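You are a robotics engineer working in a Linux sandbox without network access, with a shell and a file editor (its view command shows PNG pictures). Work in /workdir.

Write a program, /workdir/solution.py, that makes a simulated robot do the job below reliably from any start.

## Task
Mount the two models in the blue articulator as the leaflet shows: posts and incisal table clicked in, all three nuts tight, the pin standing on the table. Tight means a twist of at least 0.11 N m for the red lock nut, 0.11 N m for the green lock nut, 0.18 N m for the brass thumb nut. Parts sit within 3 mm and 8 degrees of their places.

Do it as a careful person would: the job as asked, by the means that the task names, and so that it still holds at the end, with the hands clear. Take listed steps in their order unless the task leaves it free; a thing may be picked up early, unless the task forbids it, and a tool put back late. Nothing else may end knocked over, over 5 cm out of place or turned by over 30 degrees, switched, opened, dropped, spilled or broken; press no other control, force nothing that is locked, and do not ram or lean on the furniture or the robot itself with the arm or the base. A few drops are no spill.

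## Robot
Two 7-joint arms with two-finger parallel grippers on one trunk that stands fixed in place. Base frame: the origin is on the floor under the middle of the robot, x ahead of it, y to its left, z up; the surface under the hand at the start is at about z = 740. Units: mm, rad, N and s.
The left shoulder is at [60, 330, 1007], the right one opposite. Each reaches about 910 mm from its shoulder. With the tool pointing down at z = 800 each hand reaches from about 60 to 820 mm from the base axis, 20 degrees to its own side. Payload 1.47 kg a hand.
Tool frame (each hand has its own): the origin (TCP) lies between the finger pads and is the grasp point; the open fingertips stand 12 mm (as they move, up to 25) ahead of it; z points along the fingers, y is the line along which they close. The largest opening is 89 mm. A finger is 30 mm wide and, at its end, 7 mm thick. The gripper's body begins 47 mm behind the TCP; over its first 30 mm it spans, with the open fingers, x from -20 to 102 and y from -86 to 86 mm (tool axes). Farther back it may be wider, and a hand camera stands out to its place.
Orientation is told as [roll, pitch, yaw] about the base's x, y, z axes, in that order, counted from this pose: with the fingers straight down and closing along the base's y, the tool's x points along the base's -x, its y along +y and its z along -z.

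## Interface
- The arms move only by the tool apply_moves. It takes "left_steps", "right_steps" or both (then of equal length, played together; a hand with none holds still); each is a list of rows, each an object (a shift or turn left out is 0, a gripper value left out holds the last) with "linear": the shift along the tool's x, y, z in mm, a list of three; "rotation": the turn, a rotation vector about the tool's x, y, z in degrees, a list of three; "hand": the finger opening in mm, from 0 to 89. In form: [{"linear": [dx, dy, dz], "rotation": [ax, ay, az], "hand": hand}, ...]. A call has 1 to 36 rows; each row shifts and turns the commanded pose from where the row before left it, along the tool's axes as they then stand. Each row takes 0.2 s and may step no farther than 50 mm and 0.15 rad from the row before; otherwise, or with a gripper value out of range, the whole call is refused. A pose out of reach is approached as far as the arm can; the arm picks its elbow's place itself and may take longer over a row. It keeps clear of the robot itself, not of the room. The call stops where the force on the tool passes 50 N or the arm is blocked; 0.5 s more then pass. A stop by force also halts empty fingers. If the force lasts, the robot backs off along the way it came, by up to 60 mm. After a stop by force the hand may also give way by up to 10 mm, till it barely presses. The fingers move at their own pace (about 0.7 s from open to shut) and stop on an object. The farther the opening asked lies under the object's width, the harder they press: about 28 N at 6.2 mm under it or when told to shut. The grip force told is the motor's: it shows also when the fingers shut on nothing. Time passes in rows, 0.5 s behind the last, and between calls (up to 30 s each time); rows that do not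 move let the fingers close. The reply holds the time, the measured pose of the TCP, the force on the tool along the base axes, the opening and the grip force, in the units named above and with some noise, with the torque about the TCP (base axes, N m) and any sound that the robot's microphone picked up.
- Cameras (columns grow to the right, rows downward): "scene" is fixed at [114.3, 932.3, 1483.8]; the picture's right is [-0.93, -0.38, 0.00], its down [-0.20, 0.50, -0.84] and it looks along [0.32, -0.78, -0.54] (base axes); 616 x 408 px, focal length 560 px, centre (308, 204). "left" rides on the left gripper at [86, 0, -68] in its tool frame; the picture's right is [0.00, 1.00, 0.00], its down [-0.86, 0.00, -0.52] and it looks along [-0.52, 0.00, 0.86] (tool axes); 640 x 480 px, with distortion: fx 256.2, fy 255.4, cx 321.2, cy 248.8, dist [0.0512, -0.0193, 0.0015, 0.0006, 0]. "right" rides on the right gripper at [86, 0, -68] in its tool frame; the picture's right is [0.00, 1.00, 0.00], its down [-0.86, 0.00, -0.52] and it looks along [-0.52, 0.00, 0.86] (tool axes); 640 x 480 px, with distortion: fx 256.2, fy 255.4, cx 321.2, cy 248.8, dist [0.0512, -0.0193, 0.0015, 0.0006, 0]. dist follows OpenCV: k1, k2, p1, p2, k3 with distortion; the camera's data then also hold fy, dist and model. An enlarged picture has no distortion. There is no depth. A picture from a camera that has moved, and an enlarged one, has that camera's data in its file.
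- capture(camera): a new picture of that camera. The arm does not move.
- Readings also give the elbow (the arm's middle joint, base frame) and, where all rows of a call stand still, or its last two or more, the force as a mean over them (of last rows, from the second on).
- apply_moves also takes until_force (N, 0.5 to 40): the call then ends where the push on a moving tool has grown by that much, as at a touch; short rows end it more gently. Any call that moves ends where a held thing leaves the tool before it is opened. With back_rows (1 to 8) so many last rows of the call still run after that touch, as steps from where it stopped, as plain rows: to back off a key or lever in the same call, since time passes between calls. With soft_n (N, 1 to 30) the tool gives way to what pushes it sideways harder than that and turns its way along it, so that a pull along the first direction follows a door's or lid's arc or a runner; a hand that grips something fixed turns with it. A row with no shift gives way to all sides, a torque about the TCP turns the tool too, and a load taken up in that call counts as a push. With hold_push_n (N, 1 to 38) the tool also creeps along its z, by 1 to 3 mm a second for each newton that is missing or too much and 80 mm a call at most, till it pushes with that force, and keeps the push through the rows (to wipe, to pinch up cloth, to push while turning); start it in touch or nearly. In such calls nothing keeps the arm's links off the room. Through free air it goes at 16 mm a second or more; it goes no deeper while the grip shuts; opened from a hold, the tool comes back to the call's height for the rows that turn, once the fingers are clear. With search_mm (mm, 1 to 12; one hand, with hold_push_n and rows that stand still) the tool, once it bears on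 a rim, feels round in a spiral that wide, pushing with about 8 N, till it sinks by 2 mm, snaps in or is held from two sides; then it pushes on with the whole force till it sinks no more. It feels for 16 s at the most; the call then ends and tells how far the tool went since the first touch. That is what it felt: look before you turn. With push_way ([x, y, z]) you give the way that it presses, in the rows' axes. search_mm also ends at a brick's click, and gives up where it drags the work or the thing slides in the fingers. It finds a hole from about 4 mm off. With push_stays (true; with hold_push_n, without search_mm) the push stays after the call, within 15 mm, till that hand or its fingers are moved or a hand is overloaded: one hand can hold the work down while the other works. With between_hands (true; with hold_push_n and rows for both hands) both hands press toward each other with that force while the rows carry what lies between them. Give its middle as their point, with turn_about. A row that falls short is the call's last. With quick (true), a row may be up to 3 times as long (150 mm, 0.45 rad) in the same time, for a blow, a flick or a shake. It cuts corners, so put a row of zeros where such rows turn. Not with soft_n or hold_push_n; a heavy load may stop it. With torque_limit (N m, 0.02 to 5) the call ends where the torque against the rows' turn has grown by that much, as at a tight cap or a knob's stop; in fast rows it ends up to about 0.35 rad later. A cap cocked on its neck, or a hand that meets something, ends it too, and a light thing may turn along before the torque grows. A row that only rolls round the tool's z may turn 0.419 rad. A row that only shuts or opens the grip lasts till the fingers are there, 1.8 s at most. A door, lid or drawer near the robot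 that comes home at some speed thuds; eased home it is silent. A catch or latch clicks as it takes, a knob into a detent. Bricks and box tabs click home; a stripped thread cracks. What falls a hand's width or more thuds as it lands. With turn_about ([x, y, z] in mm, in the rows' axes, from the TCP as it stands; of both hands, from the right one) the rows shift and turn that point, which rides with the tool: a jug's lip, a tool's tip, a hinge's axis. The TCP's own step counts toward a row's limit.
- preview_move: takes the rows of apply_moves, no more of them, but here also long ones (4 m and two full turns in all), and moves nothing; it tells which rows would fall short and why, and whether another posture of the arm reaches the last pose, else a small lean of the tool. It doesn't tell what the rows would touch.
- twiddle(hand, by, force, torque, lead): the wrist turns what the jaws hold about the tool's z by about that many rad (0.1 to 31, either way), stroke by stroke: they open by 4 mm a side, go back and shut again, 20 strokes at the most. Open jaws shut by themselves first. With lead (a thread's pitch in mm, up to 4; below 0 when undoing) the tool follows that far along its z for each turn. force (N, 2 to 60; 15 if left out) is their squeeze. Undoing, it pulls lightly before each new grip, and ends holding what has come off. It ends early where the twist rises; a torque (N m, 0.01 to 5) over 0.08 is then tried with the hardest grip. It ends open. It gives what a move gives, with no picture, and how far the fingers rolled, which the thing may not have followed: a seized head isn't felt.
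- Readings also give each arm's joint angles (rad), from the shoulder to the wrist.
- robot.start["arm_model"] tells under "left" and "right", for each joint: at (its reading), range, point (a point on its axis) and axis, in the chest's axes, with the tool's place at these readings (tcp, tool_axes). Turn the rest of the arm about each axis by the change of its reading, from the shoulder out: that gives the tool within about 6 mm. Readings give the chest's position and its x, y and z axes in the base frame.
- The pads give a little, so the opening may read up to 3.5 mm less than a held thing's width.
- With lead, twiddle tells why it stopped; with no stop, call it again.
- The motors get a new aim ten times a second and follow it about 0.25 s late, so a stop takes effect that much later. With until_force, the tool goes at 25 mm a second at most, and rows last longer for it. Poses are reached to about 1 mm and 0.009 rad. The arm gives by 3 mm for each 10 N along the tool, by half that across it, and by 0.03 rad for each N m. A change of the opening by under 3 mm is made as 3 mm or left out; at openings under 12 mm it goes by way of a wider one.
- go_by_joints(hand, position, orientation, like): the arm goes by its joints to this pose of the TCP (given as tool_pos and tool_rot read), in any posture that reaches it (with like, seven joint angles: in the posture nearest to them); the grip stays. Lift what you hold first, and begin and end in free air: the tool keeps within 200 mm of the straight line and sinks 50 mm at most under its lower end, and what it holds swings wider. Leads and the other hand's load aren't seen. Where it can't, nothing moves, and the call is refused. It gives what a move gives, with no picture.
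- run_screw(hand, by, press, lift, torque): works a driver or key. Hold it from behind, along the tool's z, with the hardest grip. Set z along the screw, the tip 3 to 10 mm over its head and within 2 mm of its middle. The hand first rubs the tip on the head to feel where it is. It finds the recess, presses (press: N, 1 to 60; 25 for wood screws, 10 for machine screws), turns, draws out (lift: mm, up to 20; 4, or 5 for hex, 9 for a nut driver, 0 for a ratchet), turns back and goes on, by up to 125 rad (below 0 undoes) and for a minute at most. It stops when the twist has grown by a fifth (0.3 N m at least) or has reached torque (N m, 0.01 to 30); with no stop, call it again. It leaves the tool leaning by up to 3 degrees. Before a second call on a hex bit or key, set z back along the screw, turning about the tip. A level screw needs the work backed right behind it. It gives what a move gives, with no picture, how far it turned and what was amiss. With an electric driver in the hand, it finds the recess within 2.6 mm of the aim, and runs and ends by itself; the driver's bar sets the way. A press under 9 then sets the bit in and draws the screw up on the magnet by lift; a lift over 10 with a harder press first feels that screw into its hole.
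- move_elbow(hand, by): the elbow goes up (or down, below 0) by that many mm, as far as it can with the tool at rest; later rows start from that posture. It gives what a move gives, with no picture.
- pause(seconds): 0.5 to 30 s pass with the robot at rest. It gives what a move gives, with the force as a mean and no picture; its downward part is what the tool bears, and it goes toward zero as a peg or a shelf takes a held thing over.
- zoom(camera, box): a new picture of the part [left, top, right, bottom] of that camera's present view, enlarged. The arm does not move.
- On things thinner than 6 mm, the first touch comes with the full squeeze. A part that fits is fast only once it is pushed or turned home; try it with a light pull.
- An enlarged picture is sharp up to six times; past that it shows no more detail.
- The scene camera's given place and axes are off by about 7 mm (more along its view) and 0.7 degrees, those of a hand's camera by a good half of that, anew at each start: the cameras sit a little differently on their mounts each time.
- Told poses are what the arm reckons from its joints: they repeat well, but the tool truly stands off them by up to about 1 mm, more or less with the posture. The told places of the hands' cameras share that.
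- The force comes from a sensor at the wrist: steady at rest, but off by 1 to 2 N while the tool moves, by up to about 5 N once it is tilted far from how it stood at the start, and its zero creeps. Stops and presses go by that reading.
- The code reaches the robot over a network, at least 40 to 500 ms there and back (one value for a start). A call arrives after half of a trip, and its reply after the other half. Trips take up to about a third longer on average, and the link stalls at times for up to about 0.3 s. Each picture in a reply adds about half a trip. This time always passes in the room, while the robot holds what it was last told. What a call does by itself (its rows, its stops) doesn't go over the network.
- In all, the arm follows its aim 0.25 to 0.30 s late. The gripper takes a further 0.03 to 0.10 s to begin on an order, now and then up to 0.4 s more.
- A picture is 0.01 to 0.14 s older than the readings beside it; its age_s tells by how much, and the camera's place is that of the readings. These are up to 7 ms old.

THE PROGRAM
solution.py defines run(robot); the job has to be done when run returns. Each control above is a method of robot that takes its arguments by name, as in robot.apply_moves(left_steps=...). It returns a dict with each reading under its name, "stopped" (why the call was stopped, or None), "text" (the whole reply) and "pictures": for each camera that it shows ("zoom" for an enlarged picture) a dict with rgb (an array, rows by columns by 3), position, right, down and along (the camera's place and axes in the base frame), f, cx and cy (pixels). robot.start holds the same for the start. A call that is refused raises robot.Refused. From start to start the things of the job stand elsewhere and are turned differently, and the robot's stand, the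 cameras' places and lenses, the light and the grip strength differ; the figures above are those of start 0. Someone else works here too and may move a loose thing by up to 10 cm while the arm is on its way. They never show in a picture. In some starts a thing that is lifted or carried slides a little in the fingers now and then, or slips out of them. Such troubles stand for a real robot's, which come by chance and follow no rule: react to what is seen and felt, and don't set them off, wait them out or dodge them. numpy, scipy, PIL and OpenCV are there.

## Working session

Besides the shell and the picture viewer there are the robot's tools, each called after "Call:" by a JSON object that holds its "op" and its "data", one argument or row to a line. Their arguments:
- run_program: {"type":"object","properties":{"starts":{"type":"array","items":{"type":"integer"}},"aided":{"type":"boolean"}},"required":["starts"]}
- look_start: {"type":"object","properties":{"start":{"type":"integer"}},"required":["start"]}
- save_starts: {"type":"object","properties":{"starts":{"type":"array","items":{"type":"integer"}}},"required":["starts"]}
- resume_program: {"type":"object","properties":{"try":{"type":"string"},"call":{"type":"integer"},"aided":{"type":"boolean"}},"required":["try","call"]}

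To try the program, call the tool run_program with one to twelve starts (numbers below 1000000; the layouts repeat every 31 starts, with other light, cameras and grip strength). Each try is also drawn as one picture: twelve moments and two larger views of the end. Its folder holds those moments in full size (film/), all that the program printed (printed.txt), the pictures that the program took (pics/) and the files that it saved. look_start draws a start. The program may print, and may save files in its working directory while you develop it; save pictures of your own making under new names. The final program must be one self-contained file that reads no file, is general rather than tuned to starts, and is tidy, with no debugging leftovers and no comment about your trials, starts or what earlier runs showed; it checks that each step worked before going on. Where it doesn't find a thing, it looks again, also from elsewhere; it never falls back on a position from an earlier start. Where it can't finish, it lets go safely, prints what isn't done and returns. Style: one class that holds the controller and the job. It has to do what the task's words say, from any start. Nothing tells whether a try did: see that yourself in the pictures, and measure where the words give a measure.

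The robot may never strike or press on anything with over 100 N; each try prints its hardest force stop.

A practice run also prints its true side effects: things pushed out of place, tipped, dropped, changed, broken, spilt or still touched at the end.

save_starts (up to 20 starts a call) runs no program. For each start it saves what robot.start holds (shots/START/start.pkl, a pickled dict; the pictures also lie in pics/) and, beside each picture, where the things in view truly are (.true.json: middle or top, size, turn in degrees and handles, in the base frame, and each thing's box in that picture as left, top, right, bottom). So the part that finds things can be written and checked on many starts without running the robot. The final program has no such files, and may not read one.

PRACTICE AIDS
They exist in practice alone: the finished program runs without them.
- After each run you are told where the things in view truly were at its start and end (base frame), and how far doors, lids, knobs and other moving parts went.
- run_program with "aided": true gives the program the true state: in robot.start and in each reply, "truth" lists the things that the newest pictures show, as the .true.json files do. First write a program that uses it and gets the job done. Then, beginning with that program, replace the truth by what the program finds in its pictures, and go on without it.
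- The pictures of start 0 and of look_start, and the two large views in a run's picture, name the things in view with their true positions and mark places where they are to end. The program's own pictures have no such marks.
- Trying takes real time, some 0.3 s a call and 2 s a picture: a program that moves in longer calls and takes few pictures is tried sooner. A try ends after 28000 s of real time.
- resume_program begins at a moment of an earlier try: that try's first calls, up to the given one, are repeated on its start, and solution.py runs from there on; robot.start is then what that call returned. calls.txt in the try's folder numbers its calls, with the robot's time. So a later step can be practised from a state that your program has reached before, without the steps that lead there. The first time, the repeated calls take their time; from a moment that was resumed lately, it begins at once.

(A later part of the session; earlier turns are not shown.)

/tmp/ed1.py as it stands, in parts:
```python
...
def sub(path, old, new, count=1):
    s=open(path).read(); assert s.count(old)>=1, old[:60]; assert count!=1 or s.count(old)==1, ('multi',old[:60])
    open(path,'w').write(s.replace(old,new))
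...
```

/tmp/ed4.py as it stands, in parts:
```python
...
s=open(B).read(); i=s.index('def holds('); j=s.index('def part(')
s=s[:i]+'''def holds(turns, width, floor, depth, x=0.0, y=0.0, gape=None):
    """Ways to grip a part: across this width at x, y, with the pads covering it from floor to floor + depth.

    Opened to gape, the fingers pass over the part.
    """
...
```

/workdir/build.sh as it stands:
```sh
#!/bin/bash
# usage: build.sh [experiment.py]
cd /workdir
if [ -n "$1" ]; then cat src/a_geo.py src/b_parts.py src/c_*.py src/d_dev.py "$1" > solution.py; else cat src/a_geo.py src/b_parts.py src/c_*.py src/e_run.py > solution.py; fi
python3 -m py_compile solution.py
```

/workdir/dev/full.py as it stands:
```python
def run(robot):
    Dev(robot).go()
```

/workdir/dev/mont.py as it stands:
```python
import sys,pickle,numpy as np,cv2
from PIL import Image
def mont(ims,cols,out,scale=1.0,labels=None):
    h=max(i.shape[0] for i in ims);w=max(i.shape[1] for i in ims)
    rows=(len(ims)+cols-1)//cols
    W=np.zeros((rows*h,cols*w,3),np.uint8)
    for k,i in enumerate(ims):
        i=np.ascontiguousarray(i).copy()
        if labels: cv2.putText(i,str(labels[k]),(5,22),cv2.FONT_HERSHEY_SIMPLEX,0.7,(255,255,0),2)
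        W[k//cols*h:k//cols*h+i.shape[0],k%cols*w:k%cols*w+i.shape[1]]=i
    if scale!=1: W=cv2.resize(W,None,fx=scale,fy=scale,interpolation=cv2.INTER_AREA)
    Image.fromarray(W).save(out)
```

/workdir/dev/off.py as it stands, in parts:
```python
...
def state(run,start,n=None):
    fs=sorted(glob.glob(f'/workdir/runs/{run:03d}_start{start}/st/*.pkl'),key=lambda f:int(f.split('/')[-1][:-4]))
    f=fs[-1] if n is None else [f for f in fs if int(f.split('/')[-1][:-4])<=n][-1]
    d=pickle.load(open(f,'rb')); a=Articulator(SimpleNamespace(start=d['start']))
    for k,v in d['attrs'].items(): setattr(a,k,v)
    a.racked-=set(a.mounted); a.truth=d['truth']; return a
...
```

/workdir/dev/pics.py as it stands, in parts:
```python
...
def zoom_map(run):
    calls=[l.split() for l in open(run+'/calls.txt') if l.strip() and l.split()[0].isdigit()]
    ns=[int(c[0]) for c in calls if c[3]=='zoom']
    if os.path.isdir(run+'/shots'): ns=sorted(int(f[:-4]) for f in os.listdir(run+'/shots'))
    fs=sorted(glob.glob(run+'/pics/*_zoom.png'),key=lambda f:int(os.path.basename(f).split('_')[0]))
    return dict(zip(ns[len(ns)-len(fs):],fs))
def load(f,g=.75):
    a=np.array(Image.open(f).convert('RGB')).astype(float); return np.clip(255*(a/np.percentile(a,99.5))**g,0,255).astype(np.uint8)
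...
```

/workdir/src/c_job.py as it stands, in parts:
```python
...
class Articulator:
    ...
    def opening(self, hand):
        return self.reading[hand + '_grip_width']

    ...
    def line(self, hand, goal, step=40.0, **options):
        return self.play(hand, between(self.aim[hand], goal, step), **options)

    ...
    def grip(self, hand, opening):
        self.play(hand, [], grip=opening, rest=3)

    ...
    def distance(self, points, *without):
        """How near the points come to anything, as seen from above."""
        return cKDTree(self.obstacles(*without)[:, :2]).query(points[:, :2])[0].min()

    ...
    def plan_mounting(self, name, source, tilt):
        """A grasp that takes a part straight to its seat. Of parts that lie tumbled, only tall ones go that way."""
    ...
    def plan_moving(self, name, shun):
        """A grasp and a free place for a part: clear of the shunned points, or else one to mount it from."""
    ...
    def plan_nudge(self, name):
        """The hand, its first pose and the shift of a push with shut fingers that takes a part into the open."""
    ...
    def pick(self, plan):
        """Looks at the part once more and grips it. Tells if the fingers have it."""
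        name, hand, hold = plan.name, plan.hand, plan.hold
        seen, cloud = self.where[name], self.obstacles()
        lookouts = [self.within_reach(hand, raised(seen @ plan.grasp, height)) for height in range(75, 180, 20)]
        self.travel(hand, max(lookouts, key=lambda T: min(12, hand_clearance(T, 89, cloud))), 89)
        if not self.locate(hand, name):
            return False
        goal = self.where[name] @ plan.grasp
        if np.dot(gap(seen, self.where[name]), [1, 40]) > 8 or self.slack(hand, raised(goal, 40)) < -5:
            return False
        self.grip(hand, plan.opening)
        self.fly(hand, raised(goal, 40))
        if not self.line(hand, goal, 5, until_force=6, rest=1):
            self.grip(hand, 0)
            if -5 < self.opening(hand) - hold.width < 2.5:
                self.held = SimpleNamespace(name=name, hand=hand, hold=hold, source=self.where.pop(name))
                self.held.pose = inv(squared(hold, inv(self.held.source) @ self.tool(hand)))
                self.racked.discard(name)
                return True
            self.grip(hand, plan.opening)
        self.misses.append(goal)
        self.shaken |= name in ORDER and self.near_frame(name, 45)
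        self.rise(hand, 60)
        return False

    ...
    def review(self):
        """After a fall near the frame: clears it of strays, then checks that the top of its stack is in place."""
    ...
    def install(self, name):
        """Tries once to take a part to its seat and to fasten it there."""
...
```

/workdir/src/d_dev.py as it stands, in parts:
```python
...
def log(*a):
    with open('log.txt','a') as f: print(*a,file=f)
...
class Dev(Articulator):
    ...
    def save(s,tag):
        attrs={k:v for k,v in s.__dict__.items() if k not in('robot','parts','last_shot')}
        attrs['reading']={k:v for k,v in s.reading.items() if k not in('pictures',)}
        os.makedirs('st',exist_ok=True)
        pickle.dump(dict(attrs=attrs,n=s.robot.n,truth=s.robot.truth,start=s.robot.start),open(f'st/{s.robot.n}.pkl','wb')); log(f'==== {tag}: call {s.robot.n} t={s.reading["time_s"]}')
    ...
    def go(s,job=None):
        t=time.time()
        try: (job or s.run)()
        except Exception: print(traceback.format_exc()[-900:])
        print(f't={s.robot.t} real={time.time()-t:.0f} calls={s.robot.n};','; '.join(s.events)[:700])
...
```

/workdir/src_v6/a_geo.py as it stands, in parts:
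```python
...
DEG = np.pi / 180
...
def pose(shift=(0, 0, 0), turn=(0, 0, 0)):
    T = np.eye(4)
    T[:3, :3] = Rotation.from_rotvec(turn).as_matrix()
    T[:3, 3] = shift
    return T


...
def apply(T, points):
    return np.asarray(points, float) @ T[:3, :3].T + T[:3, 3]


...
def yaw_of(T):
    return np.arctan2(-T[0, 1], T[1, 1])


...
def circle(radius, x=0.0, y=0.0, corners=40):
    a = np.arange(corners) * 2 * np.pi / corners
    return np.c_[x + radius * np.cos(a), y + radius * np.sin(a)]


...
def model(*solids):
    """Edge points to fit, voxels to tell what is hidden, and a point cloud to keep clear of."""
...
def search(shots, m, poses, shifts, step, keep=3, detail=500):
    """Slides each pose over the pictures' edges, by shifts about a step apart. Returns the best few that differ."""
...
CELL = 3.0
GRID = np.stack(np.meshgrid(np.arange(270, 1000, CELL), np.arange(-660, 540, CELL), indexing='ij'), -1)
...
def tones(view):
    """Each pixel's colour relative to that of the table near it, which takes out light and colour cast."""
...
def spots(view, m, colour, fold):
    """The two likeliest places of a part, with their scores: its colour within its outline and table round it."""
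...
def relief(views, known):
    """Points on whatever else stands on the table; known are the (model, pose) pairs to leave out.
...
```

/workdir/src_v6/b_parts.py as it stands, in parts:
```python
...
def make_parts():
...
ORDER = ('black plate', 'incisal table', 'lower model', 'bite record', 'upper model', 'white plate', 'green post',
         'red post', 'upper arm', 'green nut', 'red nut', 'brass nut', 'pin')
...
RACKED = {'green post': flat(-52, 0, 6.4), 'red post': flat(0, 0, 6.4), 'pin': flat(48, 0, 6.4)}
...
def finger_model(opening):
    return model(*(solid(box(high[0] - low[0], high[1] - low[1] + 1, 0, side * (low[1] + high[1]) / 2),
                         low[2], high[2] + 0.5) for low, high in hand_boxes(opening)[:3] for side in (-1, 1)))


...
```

```bash
cd /workdir; grep -n -i "50 N\|passed\|too high\|overload\|force stop" runs/044_start122/all.txt | cut -c1-330 | head; awk '/==== green post/,/==== red post/' runs/044_start122/log.txt | cut -c1-250 | head -40
```

```text
125:   #187 t=368.9 r  [465.8, -333.6, 765.4] F [-0.3, 0.1, 0.9] w 14.7 | stopped in row 1 (right hand): the force on the tool passed its limit at 50 N (the readings are from after the stop); the commanded pose is now the measured one M [0.01, -0.02, 0.0] [-0.7  0.3  0.7  2.5 -0.3  0.5 -0.8]
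==== green post: call 299 t=608.1
!! aside green post
PICK green post left lean 4 hand lean 4 turn 180 cost 14
  #303 measure green post 0.75 [747.3 163.1 746.6] rpy[ -0.1  -0.3 -78.8] d=[-0.1 -0.5  0.2] err[ 0.4 -1.1  0.6] 0
!! pick failed green post
==== green post: call 310 t=634.2
!! aside green post
PICK green post left lean 4 hand lean 4 turn 270 cost 13
  #312 measure green post 0.79 [746.5 163.6 746.7] rpy[  0.    0.  -78.3] d=[-0.6 -0.8  0.1] err[0.5 0.2 0.8] -0
  #318 held green post 0.62 change [ 0.3 -0.6  0.2] rpy[-0.9  0.2 -0.6] w=14.1 err[ 0.7 -0.4  0.8] -1
  offset [ 0.6 -0.6 40.2] rpy[-0.9  0.  -0.7] F[-0.1  0.5 -0.5] bias 0.3
  PUT DOWN [450. -40. 740.] rpy[   0.    0. -150.] lean 0 hand lean 5
  #321 held green post 0.57 change [-0.1 -0.1 -0.2] rpy[0.1 0.1 0.2] w=14.1 err[-0.3 -0.2  0.6] -1 tilt 1
  approach 0.0,0.5 0.4,0.3 -0.4,-0.6 0.6,-0.1 0.3,0.0
   #327 t=668.1 l  until_force=4 [449.1, -39.3, 812.8] F [0.0, 0.6, 0.8] w 14.1 | stopped in row 8 (left hand): TOUCH; 
  touch [-0.3 -0.4  1. ] 0.3
==== green post: call 331 t=676.0
PICK green post right lean 0 hand lean 0 turn 270 cost 10
  #336 measure green post 0.71 [449.3 -40.6 740.4] rpy[   0.    -0.1 -149.5] d=[0.5 0.3 0.4] err[-0.1 -0.2  0.4] -1
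  #342 held green post 0.62 change [ 0.8 -0.5  1.7] rpy[-1.1  0.2  0.1] w=14.1 err[ 0.7 -1.3  1.9] -0
  offset [ 0.5 -0.1 41.9] rpy[-1.1  0.2  0.3] F[-0.6 -0.1  0.3] bias -0.3
  #344 held green post 0.64 change [-0.   0.2  0.3] rpy[ 0.1 -0.1 -0.3] w=14.1 err[-0.   0.4  2.2] 0 tilt 1
  #345 measure frame 0.80 [609.7 -66.4 740.4] rpy[  0.   -0.1 -18.7] d=[-0.   0.4  0.4] err[0.6 0.5 0.9] 0
  approach -0.4,0.2 -0.1,0.9 -0.6,0.3 -0.5,0.1 0.8,-0.0 -0.3,-0.2 0.3,0.4 -0.2,-0.0
   #354 t=726.1 r  until_force=5 [669.0, -34.6, 817.1] F [-0.4, -0.9, 1.2] w 14.1 | stopped in row 17 (right hand): TOUCH; 
  touch [-0.  -0.1  3.1] 0.2
  offset [ 0.2 -0.1  3.1] rpy[ 0.  -0.1  0.1] F[-0.4 -0.9  1.2] bias 0.0
   #355 t=729.1 r  hold_push_n=8.0 soft_n=1 [669.0, -34.3, 817.0] F [-0.7, -0.9, 7.6] w 14.1 | 
  offset [ 0.1 -0.1  3. ] rpy[-0.2 -0.1 -0.1] F[-0.7 -0.9  7.6] bias 0.0
  approach 1.0,-0.0 0.8,-0.1 -0.5,-0.0 0.5,0.5 -0.2,0.1
   #367 t=753.4 r  until_force=5 [670.3, -33.8, 852.0] F [-0.7, -0.2, 1.3] w 7.7 | stopped in row 14 (right hand): TOUCH; 
  touch [ 1.  -0.   1.4] 0.2
  top felt green post [ 0.3  0.9 -1.4] rpy[-0.1 -0.1 -0. ]
   #368 t=756.3 r  hold_push_n=12.8 soft_n=2 [670.8, -33.6, 851.8] F [-2.0, -1.3, 13.1] w 7.7 | 
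   #369 t=759.2 r  hold_push_n=22.8 soft_n=2 [670.6, -33.2, 851.5] F [-1.6, -1.1, 23.4] w 8.0 | 
   #370 t=762.2 r  hold_push_n=31.8 soft_n=2 [670.8, -33.6, 850.4] F [-3.4, -1.7, 31.5] w 8.0 | heard: snap
   #371 t=765.1 r  hold_push_n=1.8 soft_n=2 [668.0, -35.4, 851.0] F [0.9, 0.5, 3.1] w 8.0 | 
  #375 measure frame 0.74 [609.4 -66.2 739.9] rpy[  0.2   0.  -18.7] d=[-0.4  0.1 -0.1] err[-0.7  0.7  0.4] 0
  #376 measure frame 0.74 [609.4 -66.2 740. ] rpy[  0.2   0.  -18.7] d=[ 0.1 -0.  -0. ] err[-0.7  0.6  0.4] 0
  #377 measure green post 0.76 [669.4 -33.4 744.8] rpy[  0.2   0.1 -18.8] d=[0.2 0.3 0.8] err[0.4 0.4 0.8] 0
```

```bash
cd /workdir; grep -n "^def \|^[A-Z_]* = " src/a_geo.py | tr '\n' ' ' | cut -c1-2500; echo; awk '/^def tones/,0' src/a_geo.py
```

```text
18:DEG = np.pi / 180 19:TABLE = 740.0 20:VOXEL = 0.5 25:def pose(shift=(0, 0, 0), turn=(0, 0, 0)): 32:def flat(x=0.0, y=0.0, z=0.0, yaw=0.0): 36:def inv(T): 40:def apply(T, points): 44:def unit(v): 48:def turn_of(T): 52:def yaw_of(T): 56:def upright(T): 61:def lean_of(T): 65:def standing(T): 69:def tumbled(T): 73:def wrap(angle, period=2 * np.pi): 77:def raised(T, height): 81:def about(T, point, turn): 86:def gap(A, B): 91:def lattice(axes, span, step): 97:def attitudes(fold, spacing): 104:def between(A, B, step=40.0, turn=0.13): 114:def circle(radius, x=0.0, y=0.0, corners=40): 119:def rounded(corners, radii): 135:def box(width, depth, x=0.0, y=0.0, radius=0.0): 139:def mirrored(half, radii): 143:def solid(low, z0, z1, high=None, cut=False, show='tbs', at=np.eye(4), weight=1.0): 149:def solid_edges(s, spacing=1.3): 169:def model(*solids): 197:def blocked(m, points, eye): 214:def visible(shot, m, T, every=1): 227:def shown(shots, m, T): 233:def project(shot, points, camera=None): 240:def sample(image, pixels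): 245:def find_edges(shot, m, T, reach): 271:def edge_errors(edges, T, camera=None): 276:def solve(errors, edges, x, spread, tolerance): 291:def refine(shots, m, T, spread, reach=2.5): 307:def edge_maps(shot, shrink): 321:def search(shots, m, poses, shifts, step, keep=3, detail=500): 344:def fit_any_way(shots, m, fold, anchor, point): 368:CELL = 3.0 369:GRID = np.stack(np.meshgrid(np.arange(270, 1000, CELL), np.arange(-660, 540, CELL), indexing='ij'), -1) 372:COLOURS = {'table': ((-0.7, -0.08, -0.07), (0.2, 0.07, 0.06)), 'blue': ((-1.2, -0.5, 0.17), (0.6, 0.0, 0.7)), 379:def from_above(view, image, height): 386:def tones(view): 403:def painted(view, colour): 408:def spots(view, m, colour, fold): 428:def cover(view, mask, known, value): 437:def lumps(views, colour, alike, cloud): 452:def relief(views, known): 

def tones(view):
    """Each pixel's colour relative to that of the table near it, which takes out light and colour cast."""
    def smooth(image, width):
        small = cv2.resize(image.astype(np.float32), None, fx=0.25, fy=0.25, interpolation=cv2.INTER_AREA)
        return cv2.resize(cv2.GaussianBlur(small, (0, 0), width / 4), image.shape[1::-1])

    red, green, blue = np.log(view.image + 4).transpose(2, 0, 1)
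    tone = np.dstack([(red + green + blue) / 3, red - green, blue - green])
    ahead = from_above(view, tone, 0)[(GRID[..., 0] < 760) & (np.abs(GRID[..., 1]) < 450)]
    table = usual = np.median(ahead[ahead[:, 0] > np.log(45)], 0)
    for width, tolerance in ((60, 0.6), (35, 0.35), (22, 0.2)):
        weight = np.exp(-(((tone - table)[..., 0] / tolerance) ** 2 + ((tone - usual)[..., 1] / 0.05) ** 2
                          + ((tone - usual)[..., 2] / 0.04) ** 2) / 2)
        table = (smooth(tone * weight[..., None], width) + 0.1 * table) / (smooth(weight, width)[..., None] + 0.1)
    return tone - table


def painted(view, colour):
    low, high = COLOURS[colour]
    return ((view.tones > low) & (view.tones < high)).all(2)


def spots(view, m, colour, fold):
    """The two likeliest places of a part, with their scores: its colour within its outline and table round it."""
    height = 0.7 * np.percentile(m.cloud[:, 2], 90)
    inner, outer = (from_above(view, painted(view, c), height) for c in (colour, 'table'))
    outline = (m.low[:2] + np.argwhere(m.voxels.any(2))[::3] * VOXEL) @ np.eye(2, 3)
    half = int(np.linalg.norm(outline, axis=1).max() / CELL) + 8
    yaws, scores = np.arange(0, 360 / fold if fold else 1, 10) * DEG, []
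    for yaw in yaws:
        inside = np.zeros((2 * half + 1,) * 2, bool)
        inside[tuple(np.round(apply(flat(yaw=yaw), outline)[:, :2] / CELL).astype(int).T + half)] = True
        ring = np.abs(ndimage.distance_transform_edt(~inside) * CELL - 10) < 5
        scores.append(cv2.filter2D(inner, -1, inside / inside.sum()) * cv2.filter2D(outer, -1, ring / ring.sum()) ** 2)
    best, turn, found = np.max(scores, 0), np.argmax(scores, 0), []
    for _ in range(2):
        cell = np.unravel_index(best.argmax(), best.shape)
        found.append((best[cell], flat(*GRID[cell], TABLE, yaws[turn[cell]])))
        best[np.linalg.norm(GRID - GRID[cell], axis=2) < half * CELL] = 0
    return found


def cover(view, mask, known, value):
    """Paints over the (model, pose) pairs in a mask of the view."""
    mask = mask.astype(np.uint8)
    for m, T in known:
        hull = cv2.convexHull(project(view, apply(T, m.corners))[0].round().astype(np.int32))
        cv2.polylines(cv2.fillConvexPoly(mask, hull, value), [hull], True, value, 9)
    return mask


def lumps(views, colour, alike, cloud):
    """Middles and sizes of what has this colour in most views, apart from the (model, pose) pairs alike and the cloud."""
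    levels = np.arange(3, 125, 4)
    masks = [cover(view, painted(view, colour), alike, 0) for view in views]
    votes = sum(np.dstack([from_above(view, mask, level) for level in levels]) for view, mask in zip(views, masks))
    cells = np.argwhere(votes > max(1.4, 0.6 * len(views) - 0.4))
    points = np.c_[GRID[cells[:, 0], cells[:, 1]], TABLE + levels[cells[:, 2]]]
    free, filled = cKDTree(cloud).query(points)[0] > 5.5, np.zeros(votes.shape, bool)
    filled[tuple(cells[free].T)] = True
    labels, weights = ndimage.label(filled)[0][tuple(cells.T)], votes[tuple(cells.T)] ** 6
    points[:, 2] -= np.interp(points[:, 2] - TABLE, (30, 60), (6, 0))  # seen from above, low things seem to reach higher
    return [(np.average(points[labels == k], 0, weights[labels == k]), (labels == k).sum())
            for k in np.unique(labels[free]) if (labels == k).sum() > 8]


def relief(views, known):
    """Points on whatever else stands on the table; known are the (model, pose) pairs to leave out.

    Space is empty where a view sees table through it. Wide things are taken for leaflets that lean back.
    """
    levels = np.arange(0, 55, 6)
    empty = np.zeros(GRID.shape[:2] + levels.shape, bool)
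    for view in views:
        even = ndimage.morphological_gradient(view.tones[..., 0], 3) < 0.13
        bare = cover(view, ndimage.binary_opening(painted(view, 'table') & even, np.ones((9, 9))), known, 1)
        empty |= np.dstack([from_above(view, bare, level) > 0.5 for level in levels])
    taken = ndimage.binary_opening(~empty[..., 0], np.ones((3, 3)))
    heights = ndimage.maximum_filter(taken * 6.0 * np.cumprod(~empty, 2).sum(2), 7) * taken
    heights = ndimage.grey_closing(heights, 7)
    wide = ndimage.maximum_filter(ndimage.minimum_filter(taken, 31), 31) & (GRID[..., 0] > 500)
    behind = np.zeros(GRID.shape[1])
    for row in range(len(GRID)):
        behind = (behind + CELL) * wide[row]
        heights[row] = np.where(wide[row], 1.38 * behind + 3, heights[row])
    heights, places = heights[::2, ::2], GRID[::2, ::2]
    lowest = ndimage.minimum_filter(heights, 3)
    layers = [(heights > z) & (lowest < z) for z in range(3, 300, 9)]
    return np.concatenate([np.c_[places[heights > 0], TABLE + heights[heights > 0]]] + [
        np.c_[places[wall], np.full(wall.sum(), TABLE + 3.0 + 9 * k)] for k, wall in enumerate(layers)])
```

```bash
cd /workdir; sed -n 366,385p src/a_geo.py; ls runs/044_start123/pics | sed -n 1,8p; python - <<'E'
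import glob,json,numpy as np,os
# least x of loose things over saved starts
rows=[]
for f in glob.glob('/workdir/shots/*/pics/*scene*.true.json'):
    d=json.load(open(f)); d=d if isinstance(d,list) else d.get('things',d)
    for t in d:
        c=t.get('centre') or t.get('middle')
        if c: rows.append((c[0],c[1],t['name'],f.split('/')[3]))
rows=[r for r in rows if any(k in r[2] for k in ('nut','plate','model','record','arm','table','frame','rack'))]
rows.sort(); print(len({r[3] for r in rows}),rows[:6],rows[-4:]); rows.sort(key=lambda r:r[1]); print(rows[:3],rows[-3:])
E
ls runs/044_start123/pics | grep -v json | awk -F_ '$1>=413 && $1<=439' | tr '\n' ' '; cat dev/pics.py
```

```text
# ---------------------------------------------------------------- wide views of the table

CELL = 3.0
GRID = np.stack(np.meshgrid(np.arange(270, 1000, CELL), np.arange(-660, 540, CELL), indexing='ij'), -1)

# Lowest and highest brightness, redness and blueness, as logarithms of their ratio to the table's.
COLOURS = {'table': ((-0.7, -0.08, -0.07), (0.2, 0.07, 0.06)), 'blue': ((-1.2, -0.5, 0.17), (0.6, 0.0, 0.7)),
           'white': ((0.12, 0.07, -0.04), (1.5, 0.24, 0.13)), 'black': ((-2.5, 0.05, -0.01), (-0.1, 0.26, 0.18)),
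           'yellow': ((-1.4, 0.09, -1.5), (1.2, 0.55, -0.06)), 'purple': ((-1.2, 0.2, 0.25), (0.7, 1.0, 1.2)),
           'mint': ((0.17, -0.09, -0.11), (0.9, 0.08, 0.05)), 'green': ((-1.8, -1.5, -1.2), (0.4, -0.08, -0.09)),
           'red': ((-1.8, 0.34, -0.25), (0.6, 2.5, 0.22))}


def from_above(view, image, height):
    """The image laid onto the grid at a height over the table; zero where the view doesn't reach."""
    pixels, depth = project(view, np.dstack([GRID, np.full(GRID.shape[:2], TABLE + height)]))
    seen = (pixels > 1).all(2) & (pixels < np.array(image.shape[1::-1]) - 2).all(2) & (depth > 50)
    return (sample(image.astype(np.float32), pixels).T * seen.T).T


000_left.json
000_left.png
000_right.json
000_right.png
000_scene.json
000_scene.png
006_zoom.json
006_zoom.png
16 [(338.0, -298.0, 'purple bite record', '12'), (349.0, -164.0, 'brass thumb nut', '9'), (350.0, 44.0, 'yellow lower model', '5'), (355.0, -205.0, 'brass thumb nut', '5'), (361.0, -156.0, 'red lock nut', '6'), (361.0, -57.0, 'brass thumb nut', '0')] [(801.0, -234.0, 'green lock nut', '14'), (805.0, -41.0, 'green upper model', '2'), (823.0, -115.0, 'incisal table', '14'), (832.0, -172.0, 'green lock nut', '2')]
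[(521.0, -479.0, 'incisal table', '1'), (656.0, -465.0, 'purple bite record', '1'), (775.0, -438.0, 'upper arm', '3')] [(513.0, 281.0, 'yellow lower model', '13'), (721.0, 282.0, 'white mounting plate', '15'), (708.0, 308.0, 'white mounting plate', '4')]
import sys,glob,os,numpy as np
sys.path.insert(0,'/workdir/dev')
from mont import mont
from PIL import Image
def zoom_map(run):
    calls=[l.split() for l in open(run+'/calls.txt') if l.strip() and l.split()[0].isdigit()]
    ns=[int(c[0]) for c in calls if c[3]=='zoom']
    if os.path.isdir(run+'/shots'): ns=sorted(int(f[:-4]) for f in os.listdir(run+'/shots'))
    fs=sorted(glob.glob(run+'/pics/*_zoom.png'),key=lambda f:int(os.path.basename(f).split('_')[0]))
    return dict(zip(ns[len(ns)-len(fs):],fs))
def load(f,g=.75):
    a=np.array(Image.open(f).convert('RGB')).astype(float); return np.clip(255*(a/np.percentile(a,99.5))**g,0,255).astype(np.uint8)
if __name__=='__main__':
    a=sys.argv[1].split("."); run=glob.glob("/workdir/runs/%03d_start%s"%(int(a[0]),a[1] if len(a)>1 else "*"))[0]; ns=sys.argv[2:]; zm=zoom_map(run); ims=[]
    for n in ns:
        if n.startswith('o'): ims.append(np.array(Image.open(glob.glob(run+'/ov/%04d_*'%int(n[1:]))[0])))
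        else: ims.append(load(zm[int(n)]))
    cols=1 if len(ims)==1 else 2 if len(ims)<=4 else 3 if len(ims)<=9 else 4
    mont(ims,cols,'/tmp/m.png',min(1,1400/640/cols),ns)
```

View /workdir/runs/044_start123/film.png

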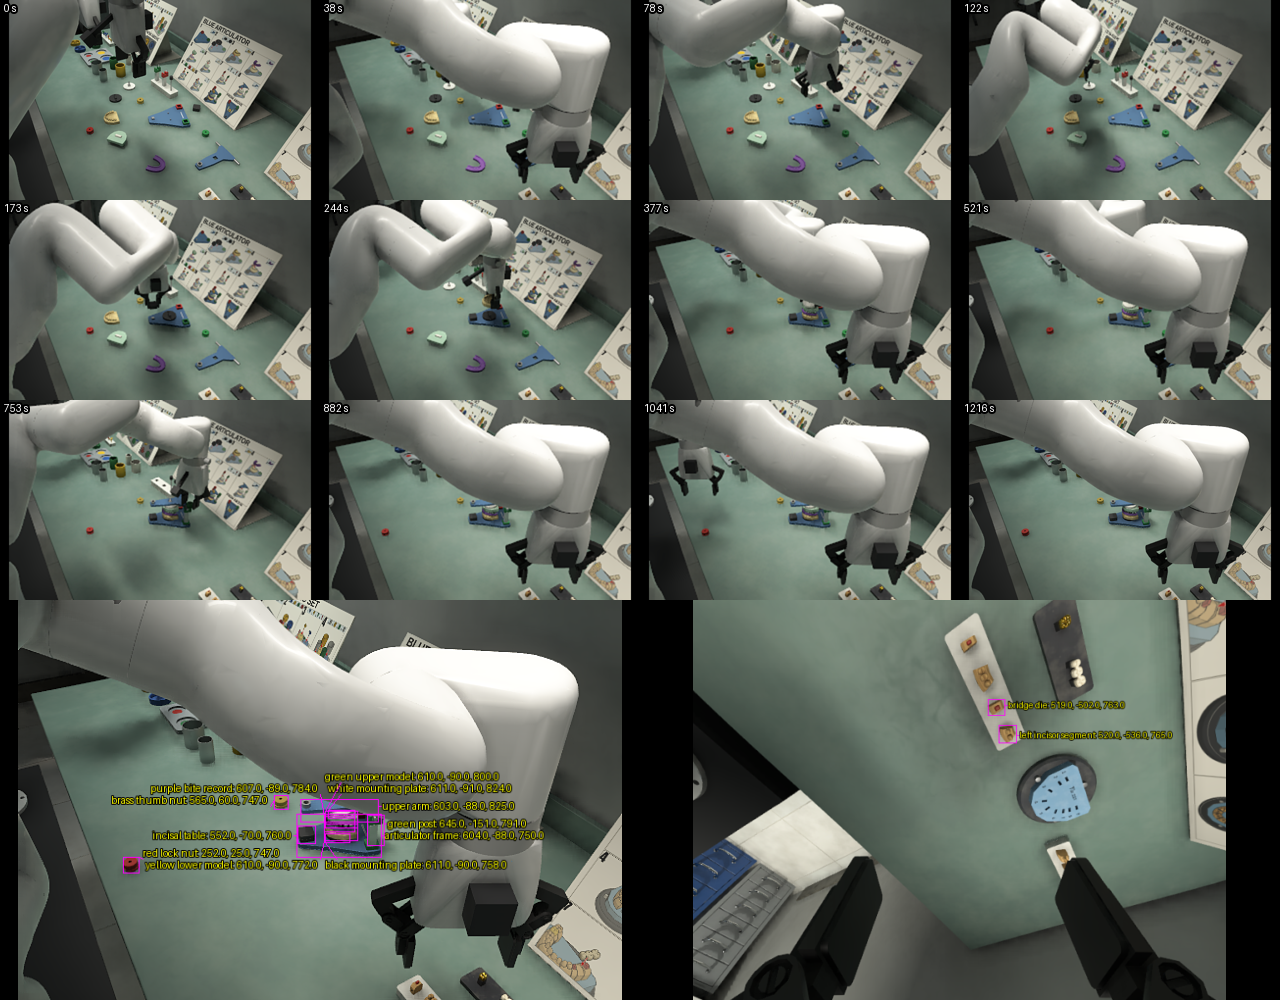

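```bash
cd /workdir; cat dev/off.py; python - <<'E'
exec(open('/tmp/ed1.py').read())
sub('/workdir/src/a_geo.py','np.arange(270, 1000, CELL)','np.arange(180, 1000, CELL)')
sub('/workdir/src/c_job.py','''            self.grip(hand, 0)
            if -5 < self.opening(hand) - hold.width < 2.5:
''','''            self.grip(hand, hold.width - 9)  # shut on nothing, the fingers would swing into the table
            if -5 < self.opening(hand) - hold.width < 2.5:
                self.grip(hand, 0)
''')
E
./build.sh dev/full.py; ls runs/044_start123/shots | sort -n | tr '\n' ' '
```

```text
import sys,pickle,glob
sys.path.insert(0,'/workdir'); sys.path.insert(0,'/workdir/dev')
from solution import *
from PIL import Image
def state(run,start,n=None):
    fs=sorted(glob.glob(f'/workdir/runs/{run:03d}_start{start}/st/*.pkl'),key=lambda f:int(f.split('/')[-1][:-4]))
    f=fs[-1] if n is None else [f for f in fs if int(f.split('/')[-1][:-4])<=n][-1]
    d=pickle.load(open(f,'rb')); a=Articulator(SimpleNamespace(start=d['start']))
    for k,v in d['attrs'].items(): setattr(a,k,v)
    a.racked-=set(a.mounted); a.truth=d['truth']; return a
def topview(a,extra=(),out='/tmp/m.png'):
    im=np.full((730,1200,3),255,np.uint8)
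    def dots(P,c):
        for x,y,z in P[np.argsort(P[:,2])]: cv2.circle(im,(int(540-y),int(1000-x)),2,c or (255,int(max(0,220-3*(z-740))),0),-1)
    dots(a.strangers,None)
    for n,T in a.where.items(): dots(apply(T,a.parts[n].model.cloud),(0,0,200))
    for P in extra: dots(P,(0,160,0))
    Image.fromarray(im[100:,100:1100]).save(out)
4.pkl 5.pkl 7.pkl 11.pkl 13.pkl 17.pkl 19.pkl 21.pkl 23.pkl 25.pkl 28.pkl 30.pkl 32.pkl 34.pkl 37.pkl 41.pkl 42.pkl 43.pkl 44.pkl 45.pkl 46.pkl 47.pkl 48.pkl 49.pkl 50.pkl 51.pkl 52.pkl 53.pkl 54.pkl 55.pkl 56.pkl 57.pkl 58.pkl 59.pkl 61.pkl 62.pkl 65.pkl 66.pkl 68.pkl 70.pkl 78.pkl 79.pkl 94.pkl 95.pkl 98.pkl 105.pkl 106.pkl 114.pkl 115.pkl 137.pkl 138.pkl 139.pkl 141.pkl 149.pkl 150.pkl 165.pkl 166.pkl 168.pkl 175.pkl 176.pkl 191.pkl 192.pkl 194.pkl 201.pkl 202.pkl 212.pkl 213.pkl 217.pkl 224.pkl 225.pkl 233.pkl 234.pkl 245.pkl 246.pkl 249.pkl 255.pkl 257.pkl 258.pkl 289.pkl 290.pkl 291.pkl 296.pkl 302.pkl 304.pkl 305.pkl 330.pkl 331.pkl 332.pkl 334.pkl 341.pkl 342.pkl 343.pkl 353.pkl 354.pkl 356.pkl 363.pkl 364.pkl 365.pkl 392.pkl 401.pkl 402.pkl 404.pkl 412.pkl 413.pkl 417.pkl 420.pkl 423.pkl 427.pkl 430.pkl 433.pkl 436.pkl 439.pkl 443.pkl 445.pkl 447.pkl 449.pkl 451.pkl 454.pkl 456.pkl 458.pkl 460.pkl 462.pkl 465.pkl 467.pkl 469.pkl 471.pkl 474.pkl 476.pkl 478.pkl 481.pkl 483.pkl 485.pkl 489.pkl 491.pkl 493.pkl 495.pkl 497.pkl 500.pkl 502.pkl 504.pkl 506.pkl 508.pkl 511.pkl 513.pkl 515.pkl 517.pkl 519.pkl 522.pkl 524.pkl 526.pkl 528.pkl 530.pkl 533.pkl 536.pkl 538.pkl 541.pkl 544.pkl 548.pkl 550.pkl 552.pkl 554.pkl 556.pkl 560.pkl 563.pkl 566.pkl 569.pkl 572.pkl 575.pkl 578.pkl 582.pkl 
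```

```bash
cd /workdir; export OMP_NUM_THREADS=1; cat >> dev/off.py <<'E'
from pics import zoom_map
def load_shot(run,start,n,wide=False):
    r=f'/workdir/runs/{run:03d}_start{start}'; d=pickle.load(open(f'{r}/shots/{n}.pkl','rb')); s=SimpleNamespace(**d['shot'])
    s.image=cv2.GaussianBlur(np.array(Image.open(zoom_map(r)[n]).convert('RGB')).astype(np.float32),(0,0),1.0)
    s.others=[(finger_model(round(d['opening'])),s.tool)]; s.d=d
    if wide: s.tones=tones(s)
    return s
def wides(run,start,lo,hi):
    r=f'/workdir/runs/{run:03d}_start{start}'
    ns=[n for n in zoom_map(r) if lo<=n<=hi and pickle.load(open(f'{r}/shots/{n}.pkl','rb'))['shot']['f']<300]
    return [load_shot(run,start,n,True) for n in ns]
E
cat > /tmp/v1.py <<'E'
import sys; sys.path.insert(0,'/workdir/dev')
from off import *
P=make_parts(); p=P['red nut']
for v in wides(44,123,414,439):
    print(v.n,[(round(l,2),T[:2,3].round()) for l,T in spots(v,p.model,p.colour,p.fold)])
ims=[]
for st in (123,138,119,121):
    a=state(44,st,0) if 0 else None
    import glob
    n0=min(int(f.split('/')[-1][:-4]) for f in glob.glob(f'/workdir/runs/044_start{st}/st/*.pkl')); a=state(44,st,n0)
    vs=wides(44,st,38,n0); print(st,[v.n for v in vs])
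    a.strangers=relief(vs,[(a.parts[n].model,T) for n,T in a.where.items() if n not in RACKED])
    im=np.full((830,1200,3),255,np.uint8)
    def dots(P,c):
        for x,y,z in P[np.argsort(P[:,2])]: cv2.circle(im,(int(540-y),int(1000-x)),2,c or (255,int(max(0,220-3*(z-740))),0),-1)
    dots(a.strangers,None)
    for n,T in a.where.items(): dots(apply(T,a.parts[n].model.cloud),(0,0,200))
    cv2.line(im,(0,730),(1200,730),(0,160,0),1)
    ims.append(cv2.resize(im,None,fx=.5,fy=.5,interpolation=cv2.INTER_AREA))
Image.fromarray(np.vstack([np.hstack(ims[:2]),np.hstack(ims[2:])])).save('/tmp/m.png')
E
python /tmp/v1.py
```

```text
417 [(np.float32(0.43), array([252.,  27.])), (np.float32(0.19), array([717., -99.]))]
420 [(np.float32(0.71), array([255.,  27.])), (np.float32(0.08), array([720.,  -6.]))]
423 [(np.float32(0.19), array([ 690., -114.])), (np.float32(0.11), array([681., -60.]))]
427 [(np.float32(0.22), array([687., -15.])), (np.float32(0.08), array([657.,   6.]))]
430 [(np.float32(0.81), array([255.,  27.])), (np.float32(0.25), array([723., -66.]))]
433 [(np.float32(0.12), array([690., -60.])), (np.float32(0.01), array([753., 414.]))]
436 [(np.float32(0.36), array([258.,  18.])), (np.float32(0.01), array([ 507., -423.]))]
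439 [(np.float32(0.95), array([252.,  24.])), (np.float32(0.01), array([ 549., -459.]))]
123 [41, 61, 65, 68]
138 [46, 59, 72, 75]
119 [39, 53, 65, 69]
121 [48, 64, 72, 79]
```

View /tmp/m.png

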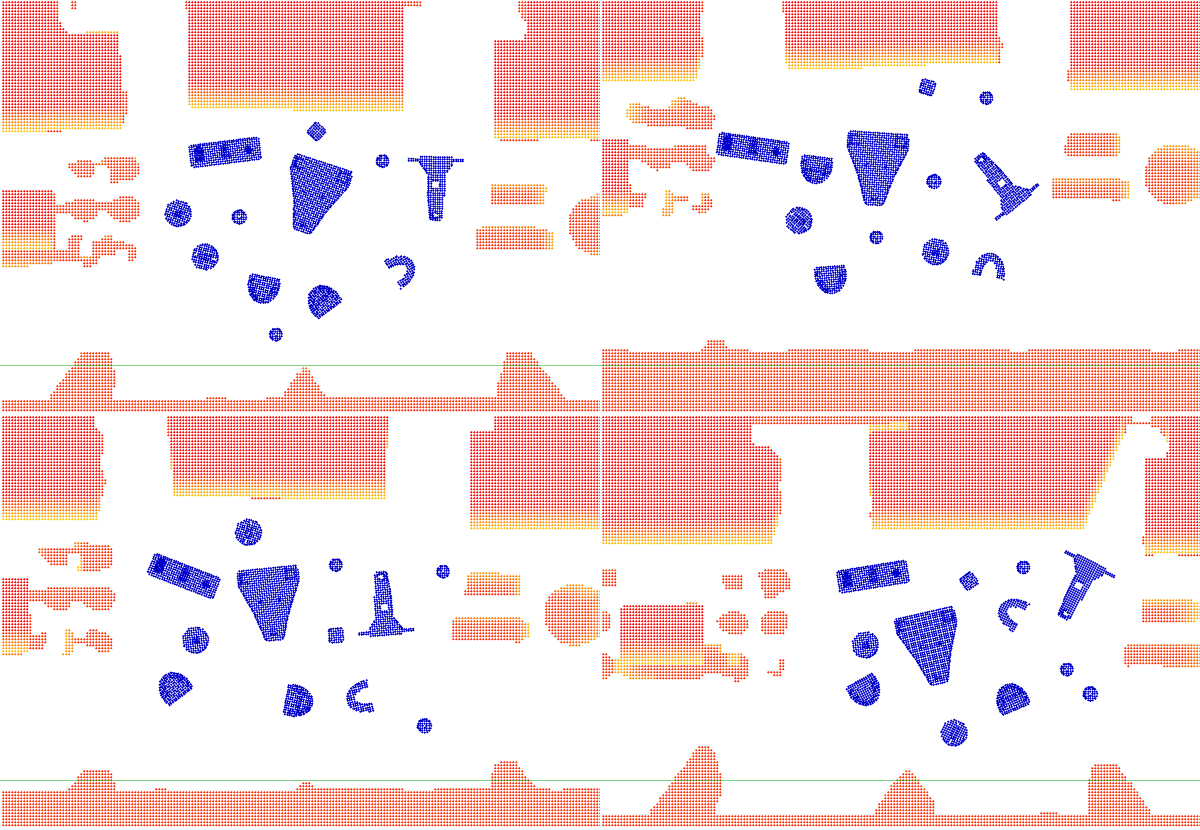

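```bash
cd /workdir; export OMP_NUM_THREADS=1; python - <<'E'
exec(open('/tmp/ed1.py').read())
sub('/workdir/src/a_geo.py','''    taken = ndimage.binary_opening(~empty[..., 0], np.ones((3, 3)))
''','''    taken = ndimage.binary_opening(~empty[..., 0], np.ones((3, 3)))
    taken &= (GRID[..., 0] > 360) | (taken.mean(1, keepdims=True) > 0.8)
''')
sub('/workdir/src/a_geo.py','''    Space is empty where a view sees table through it. Wide things are taken for leaflets that lean back.
''','''    Space is empty where a view sees table through it. Wide things are taken for leaflets that lean back.
    Next to the robot, where the fingers hide patches of the table, only its edge counts.
''')
E
./build.sh dev/full.py; python /tmp/v1.py >/dev/null
sed -n '/#54[3-9] \|#55[01] /p' runs/044_start9013/all.txt | cut -c1-200; grep -B3 -A3 "pick failed pin" runs/044_start9013/log.txt runs/044_start127/log.txt -h | cut -c1-200;  sed -n '/#30[4-9] /p' runs/044_start122/all.txt | cut -c1-200
```

```text
   #543 t=1331.7 r  until_force=7 [635.7, -172.0, 881.4] F [-0.8, 1.1, 1.2] w 6.8 |  M [-0.14, -0.15, 0.0] [ 0.3  0.5  0.   1.6 -0.   1.   0.4]
   #544 t=1332.9 r  until_force=7 [635.8, -171.7, 880.5] F [-0.6, 1.2, 1.4] w 6.8 |  M [-0.15, -0.11, 0.0] [ 0.3  0.5  0.   1.6 -0.   1.   0.4]
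   #545 t=1336.3 r  until_force=5 [636.5, -171.6, 864.1] F [-0.9, 1.1, 2.0] w 6.8 | stopped in row 14 (right hand): TOUCH;  M [-0.14, -0.12, 0.0] [ 0.3  0.5  0.   1.6 -0.   1.   0.4]
   #546 t=1337.9 r  [635.9, -171.5, 899.5] F [-0.5, 1.3, 1.3] w 6.8 |  M [-0.16, -0.09, 0.0] [ 0.3  0.5  0.   1.6 -0.   1.1  0.4]
   #547 t=1339.6 r  [636.3, -171.5, 934.6] F [-0.6, 1.4, 1.2] w 88.7 |  M [-0.18, -0.11, -0.01] [ 0.3  0.5  0.   1.5 -0.   1.2  0.4]
   #550 t=1342.6 r  [753.4, -24.0, 918.0] F [-0.3, 1.4, 1.4] w 88.7 |  M [-0.19, -0.03, -0.06] [ 0.3  0.9  0.2  0.9 -0.1  1.  -0.1]
==== pin: call 549 t=1339.6
PICK pin right lean 16 hand lean 16 turn 300 cost 22
  #551 measure pin 0.91 [761.  -17.  746.6] rpy[ -1.1  -2.1 -89. ] d=[-4.2  1.3  0.2] err[0.7 0.6 0.6] tilt 2
!! pick failed pin
==== pin: call 551 t=1342.6
PICK pin right lean 20 hand lean 19 turn 285 cost 30
  #553 measure pin 0.95 [760.6 -17.  746.7] rpy[ -1.2  -2.3 -89. ] d=[-0.  -0.4  0.1] err[0.4 0.8 0.7] tilt 2
--
==== pin: call 556 t=1348.2
PICK pin right lean 8 hand lean 8 turn 285 cost 15
  #558 measure pin 0.91 [749.5 -86.2 746.6] rpy[ -0.9  -1.7 -86.3] d=[ 0.8 -1.4  0.2] err[0.1 0.1 0.6] tilt 2
!! pick failed pin
==== pin: call 558 t=1353.4
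PICK pin right lean 12 hand lean 10 turn 300 cost 16
  #560 measure pin 0.89 [749.5 -86.9 746.6] rpy[ -0.9  -2.1 -86.3] d=[ 0.6  0.  -0. ] err[ 0.1 -0.2  0.6] tilt 2
   #304 t=622.4 l  [743.8, 163.6, 874.7] F [-0.1, 0.6, 0.2] w 44.2 |  M [-0.08, -0.03, 0.0] [ 0.2  1.   0.   0.9  0.   1.3 -1.2]
   #305 t=624.0 l  [746.7, 162.5, 840.1] F [0.2, 0.5, 0.2] w 44.2 |  M [-0.06, 0.01, 0.0] [ 0.2  1.   0.   0.9  0.   1.2 -1.2]
   #306 t=625.5 l  [746.3, 162.6, 840.2] F [0.1, 0.5, 0.2] w 44.2 |  M [-0.06, 0.0, -0.01] [ 0.2  1.   0.   0.9  0.   1.2 -1.2]
   #307 t=628.2 l  until_force=6 [746.3, 162.6, 800.0] F [0.1, 0.6, 0.2] w 44.2 |  M [-0.07, -0.01, -0.01] [ 0.2  1.   0.   1.   0.   1.1 -1.2]
   #308 t=629.9 l  [746.4, 162.7, 800.0] F [0.9, 0.8, 0.0] w 25.6 |  M [-0.08, 0.01, 0.0] [ 0.2  1.   0.   1.   0.   1.1 -1.2]
   #309 t=631.6 l  [746.4, 162.7, 800.0] F [0.2, 0.6, 0.1] w 43.5 |  M [-0.08, 0.02, -0.01] [ 0.2  1.   0.   1.   0.   1.1 -1.2]
```

View /tmp/m.png

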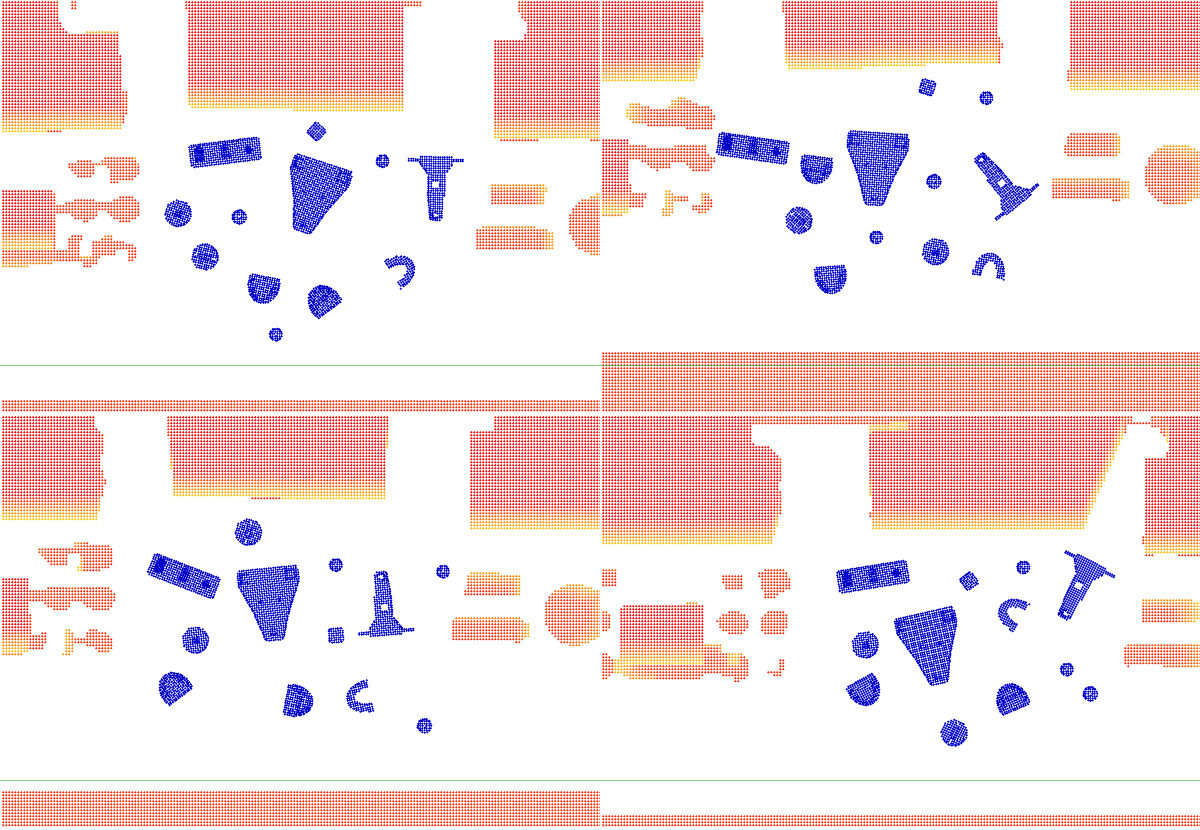

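```bash
cd /workdir; export OMP_NUM_THREADS=1; cat > /tmp/v2.py <<'E'
import re,glob,numpy as np
out=[]
for d in sorted(glob.glob('/workdir/runs/0*')):
    try: L=open(d+'/log.txt').read().split('\n')
    except: continue
    if int(d.split('/')[-1][:3]) not in (21,22,38,41,42,44): continue
    seen=set()
    for i,l in enumerate(L):
        m=re.search(r'measure (.*?) 0\.[012]\d \[(.*?)\] rpy.*err\[(.*?)\]\s*(-?\d+)?',l)
        if m and m[1] not in seen and 'PICK' in L[i-1]:
            p=np.array(m[2].split(),float); e=np.array(m[3].split(),float); seen.add(m[1])
            out.append(f"{m[1].split()[0][:3]}{m[1].split()[-1][:3]}({p[0]:.0f},{p[1]:.0f})>({p[0]-e[0]:.0f},{p[1]-e[1]:.0f}){np.hypot(*e[:2]):.0f}")
print(len(out),' '.join(out))
E
python /tmp/v2.py
cat > /tmp/v3.py <<'E'
import sys,time; sys.path.insert(0,'/workdir/dev')
from off import *
rng=np.random.default_rng(int(sys.argv[1]))
runs=[(int(d.split('/')[-1][:3]),int(d.split('start')[-1])) for d in glob.glob('/workdir/runs/04[24]_*')+glob.glob('/workdir/runs/038_*')]
t0=time.time(); res={}
while time.time()-t0<500:
    run,st=runs[rng.integers(len(runs))]; name=[n for n in ORDER if n not in RACKED][rng.integers(10)]
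    m=re.search(r'==== %s: call (\d+)'%name,open(f'/workdir/runs/{run:03d}_start{st}/log.txt').read()) if (re:=__import__('re')) else 0
    if not m: continue
    a=state(run,st,int(m[1])); a.misses=[]; T0=a.where[name]
    a.strangers=a.strangers[a.strangers[:,0]>360]
    ang=rng.uniform(0,6.283); r=rng.uniform(40,100); T=pose((r*np.cos(ang),r*np.sin(ang),0))@T0
    room=a.distance(apply(T,a.parts[name].model.cloud),name)
    if room<10 or T[0,3]<250: continue
    a.where[name]=T
    how='mount' if a.plan_mounting(name,T,a.parts[name].tilt) else 'move' if a.plan_moving(name,()) else None
    if not how:
        try: a.plan_nudge(name); how='nudge'
        except RuntimeError: how='FAIL'
        print(how,run,st,name,T[:2,3].round(),f'yaw {yaw_of(T)/DEG:.0f} room {room:.0f}',flush=True)
    res[how]=res.get(how,0)+1
print(res)
E
python /tmp/v3.py 1 > /tmp/v3a.txt 2>&1 & python /tmp/v3.py 2 > /tmp/v3b.txt 2>&1; wait; cat /tmp/v3a.txt /tmp/v3b.txt
```

```text
21 whipla(490,-132)>(570,-161)85 blapla(387,-92)>(398,-38)55 lowmod(404,76)>(342,72)62 uppmod(610,139)>(631,241)104 grenut(500,102)>(560,79)65 redpos(708,233)>(715,93)140 pinpin(700,182)>(699,44)138 uppmod(860,152)>(917,173)62 grepos(656,126)>(702,218)103 redpos(672,172)>(667,81)92 inctab(455,-91)>(533,-68)82 bitrec(382,-362)>(290,-385)95 blapla(698,-108)>(708,-27)82 rednut(471,-0)>(451,-59)62 grenut(700,-303)>(636,-379)99 bitrec(456,-348)>(528,-322)77 rednut(325,-11)>(252,25)81 lowmod(393,194)>(363,260)72 blapla(513,-203)>(493,-274)74 inctab(441,-340)>(370,-388)86 blapla(594,133)>(514,188)97
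FAIL 44 25 upper model [905. 202.] yaw -161 room 17
{'mount': 158, 'FAIL': 1, 'move': 11}
FAIL 42 56 upper model [933. 113.] yaw -161 room 32
nudge 44 25 upper model [836. 104.] yaw -161 room 22
{'mount': 135, 'move': 14, 'FAIL': 1, 'nudge': 1}
```

```bash
cd /workdir; cat > dev/x.py <<'E'
def run(robot):
    if robot.start['time_s']<1: return Dev(robot).go()
    d=Dev(robot,'/workdir/runs/044_start123/st/410.pkl')
    def job():
        for name in ('red nut',):
            for k in range(5):
                if name in d.mounted: break
                d.review() if d.shaken else d.install(name)
        print(d.mounted[-1])
    d.go(job)
E
./build.sh dev/x.py
```

```text
(no output)
```

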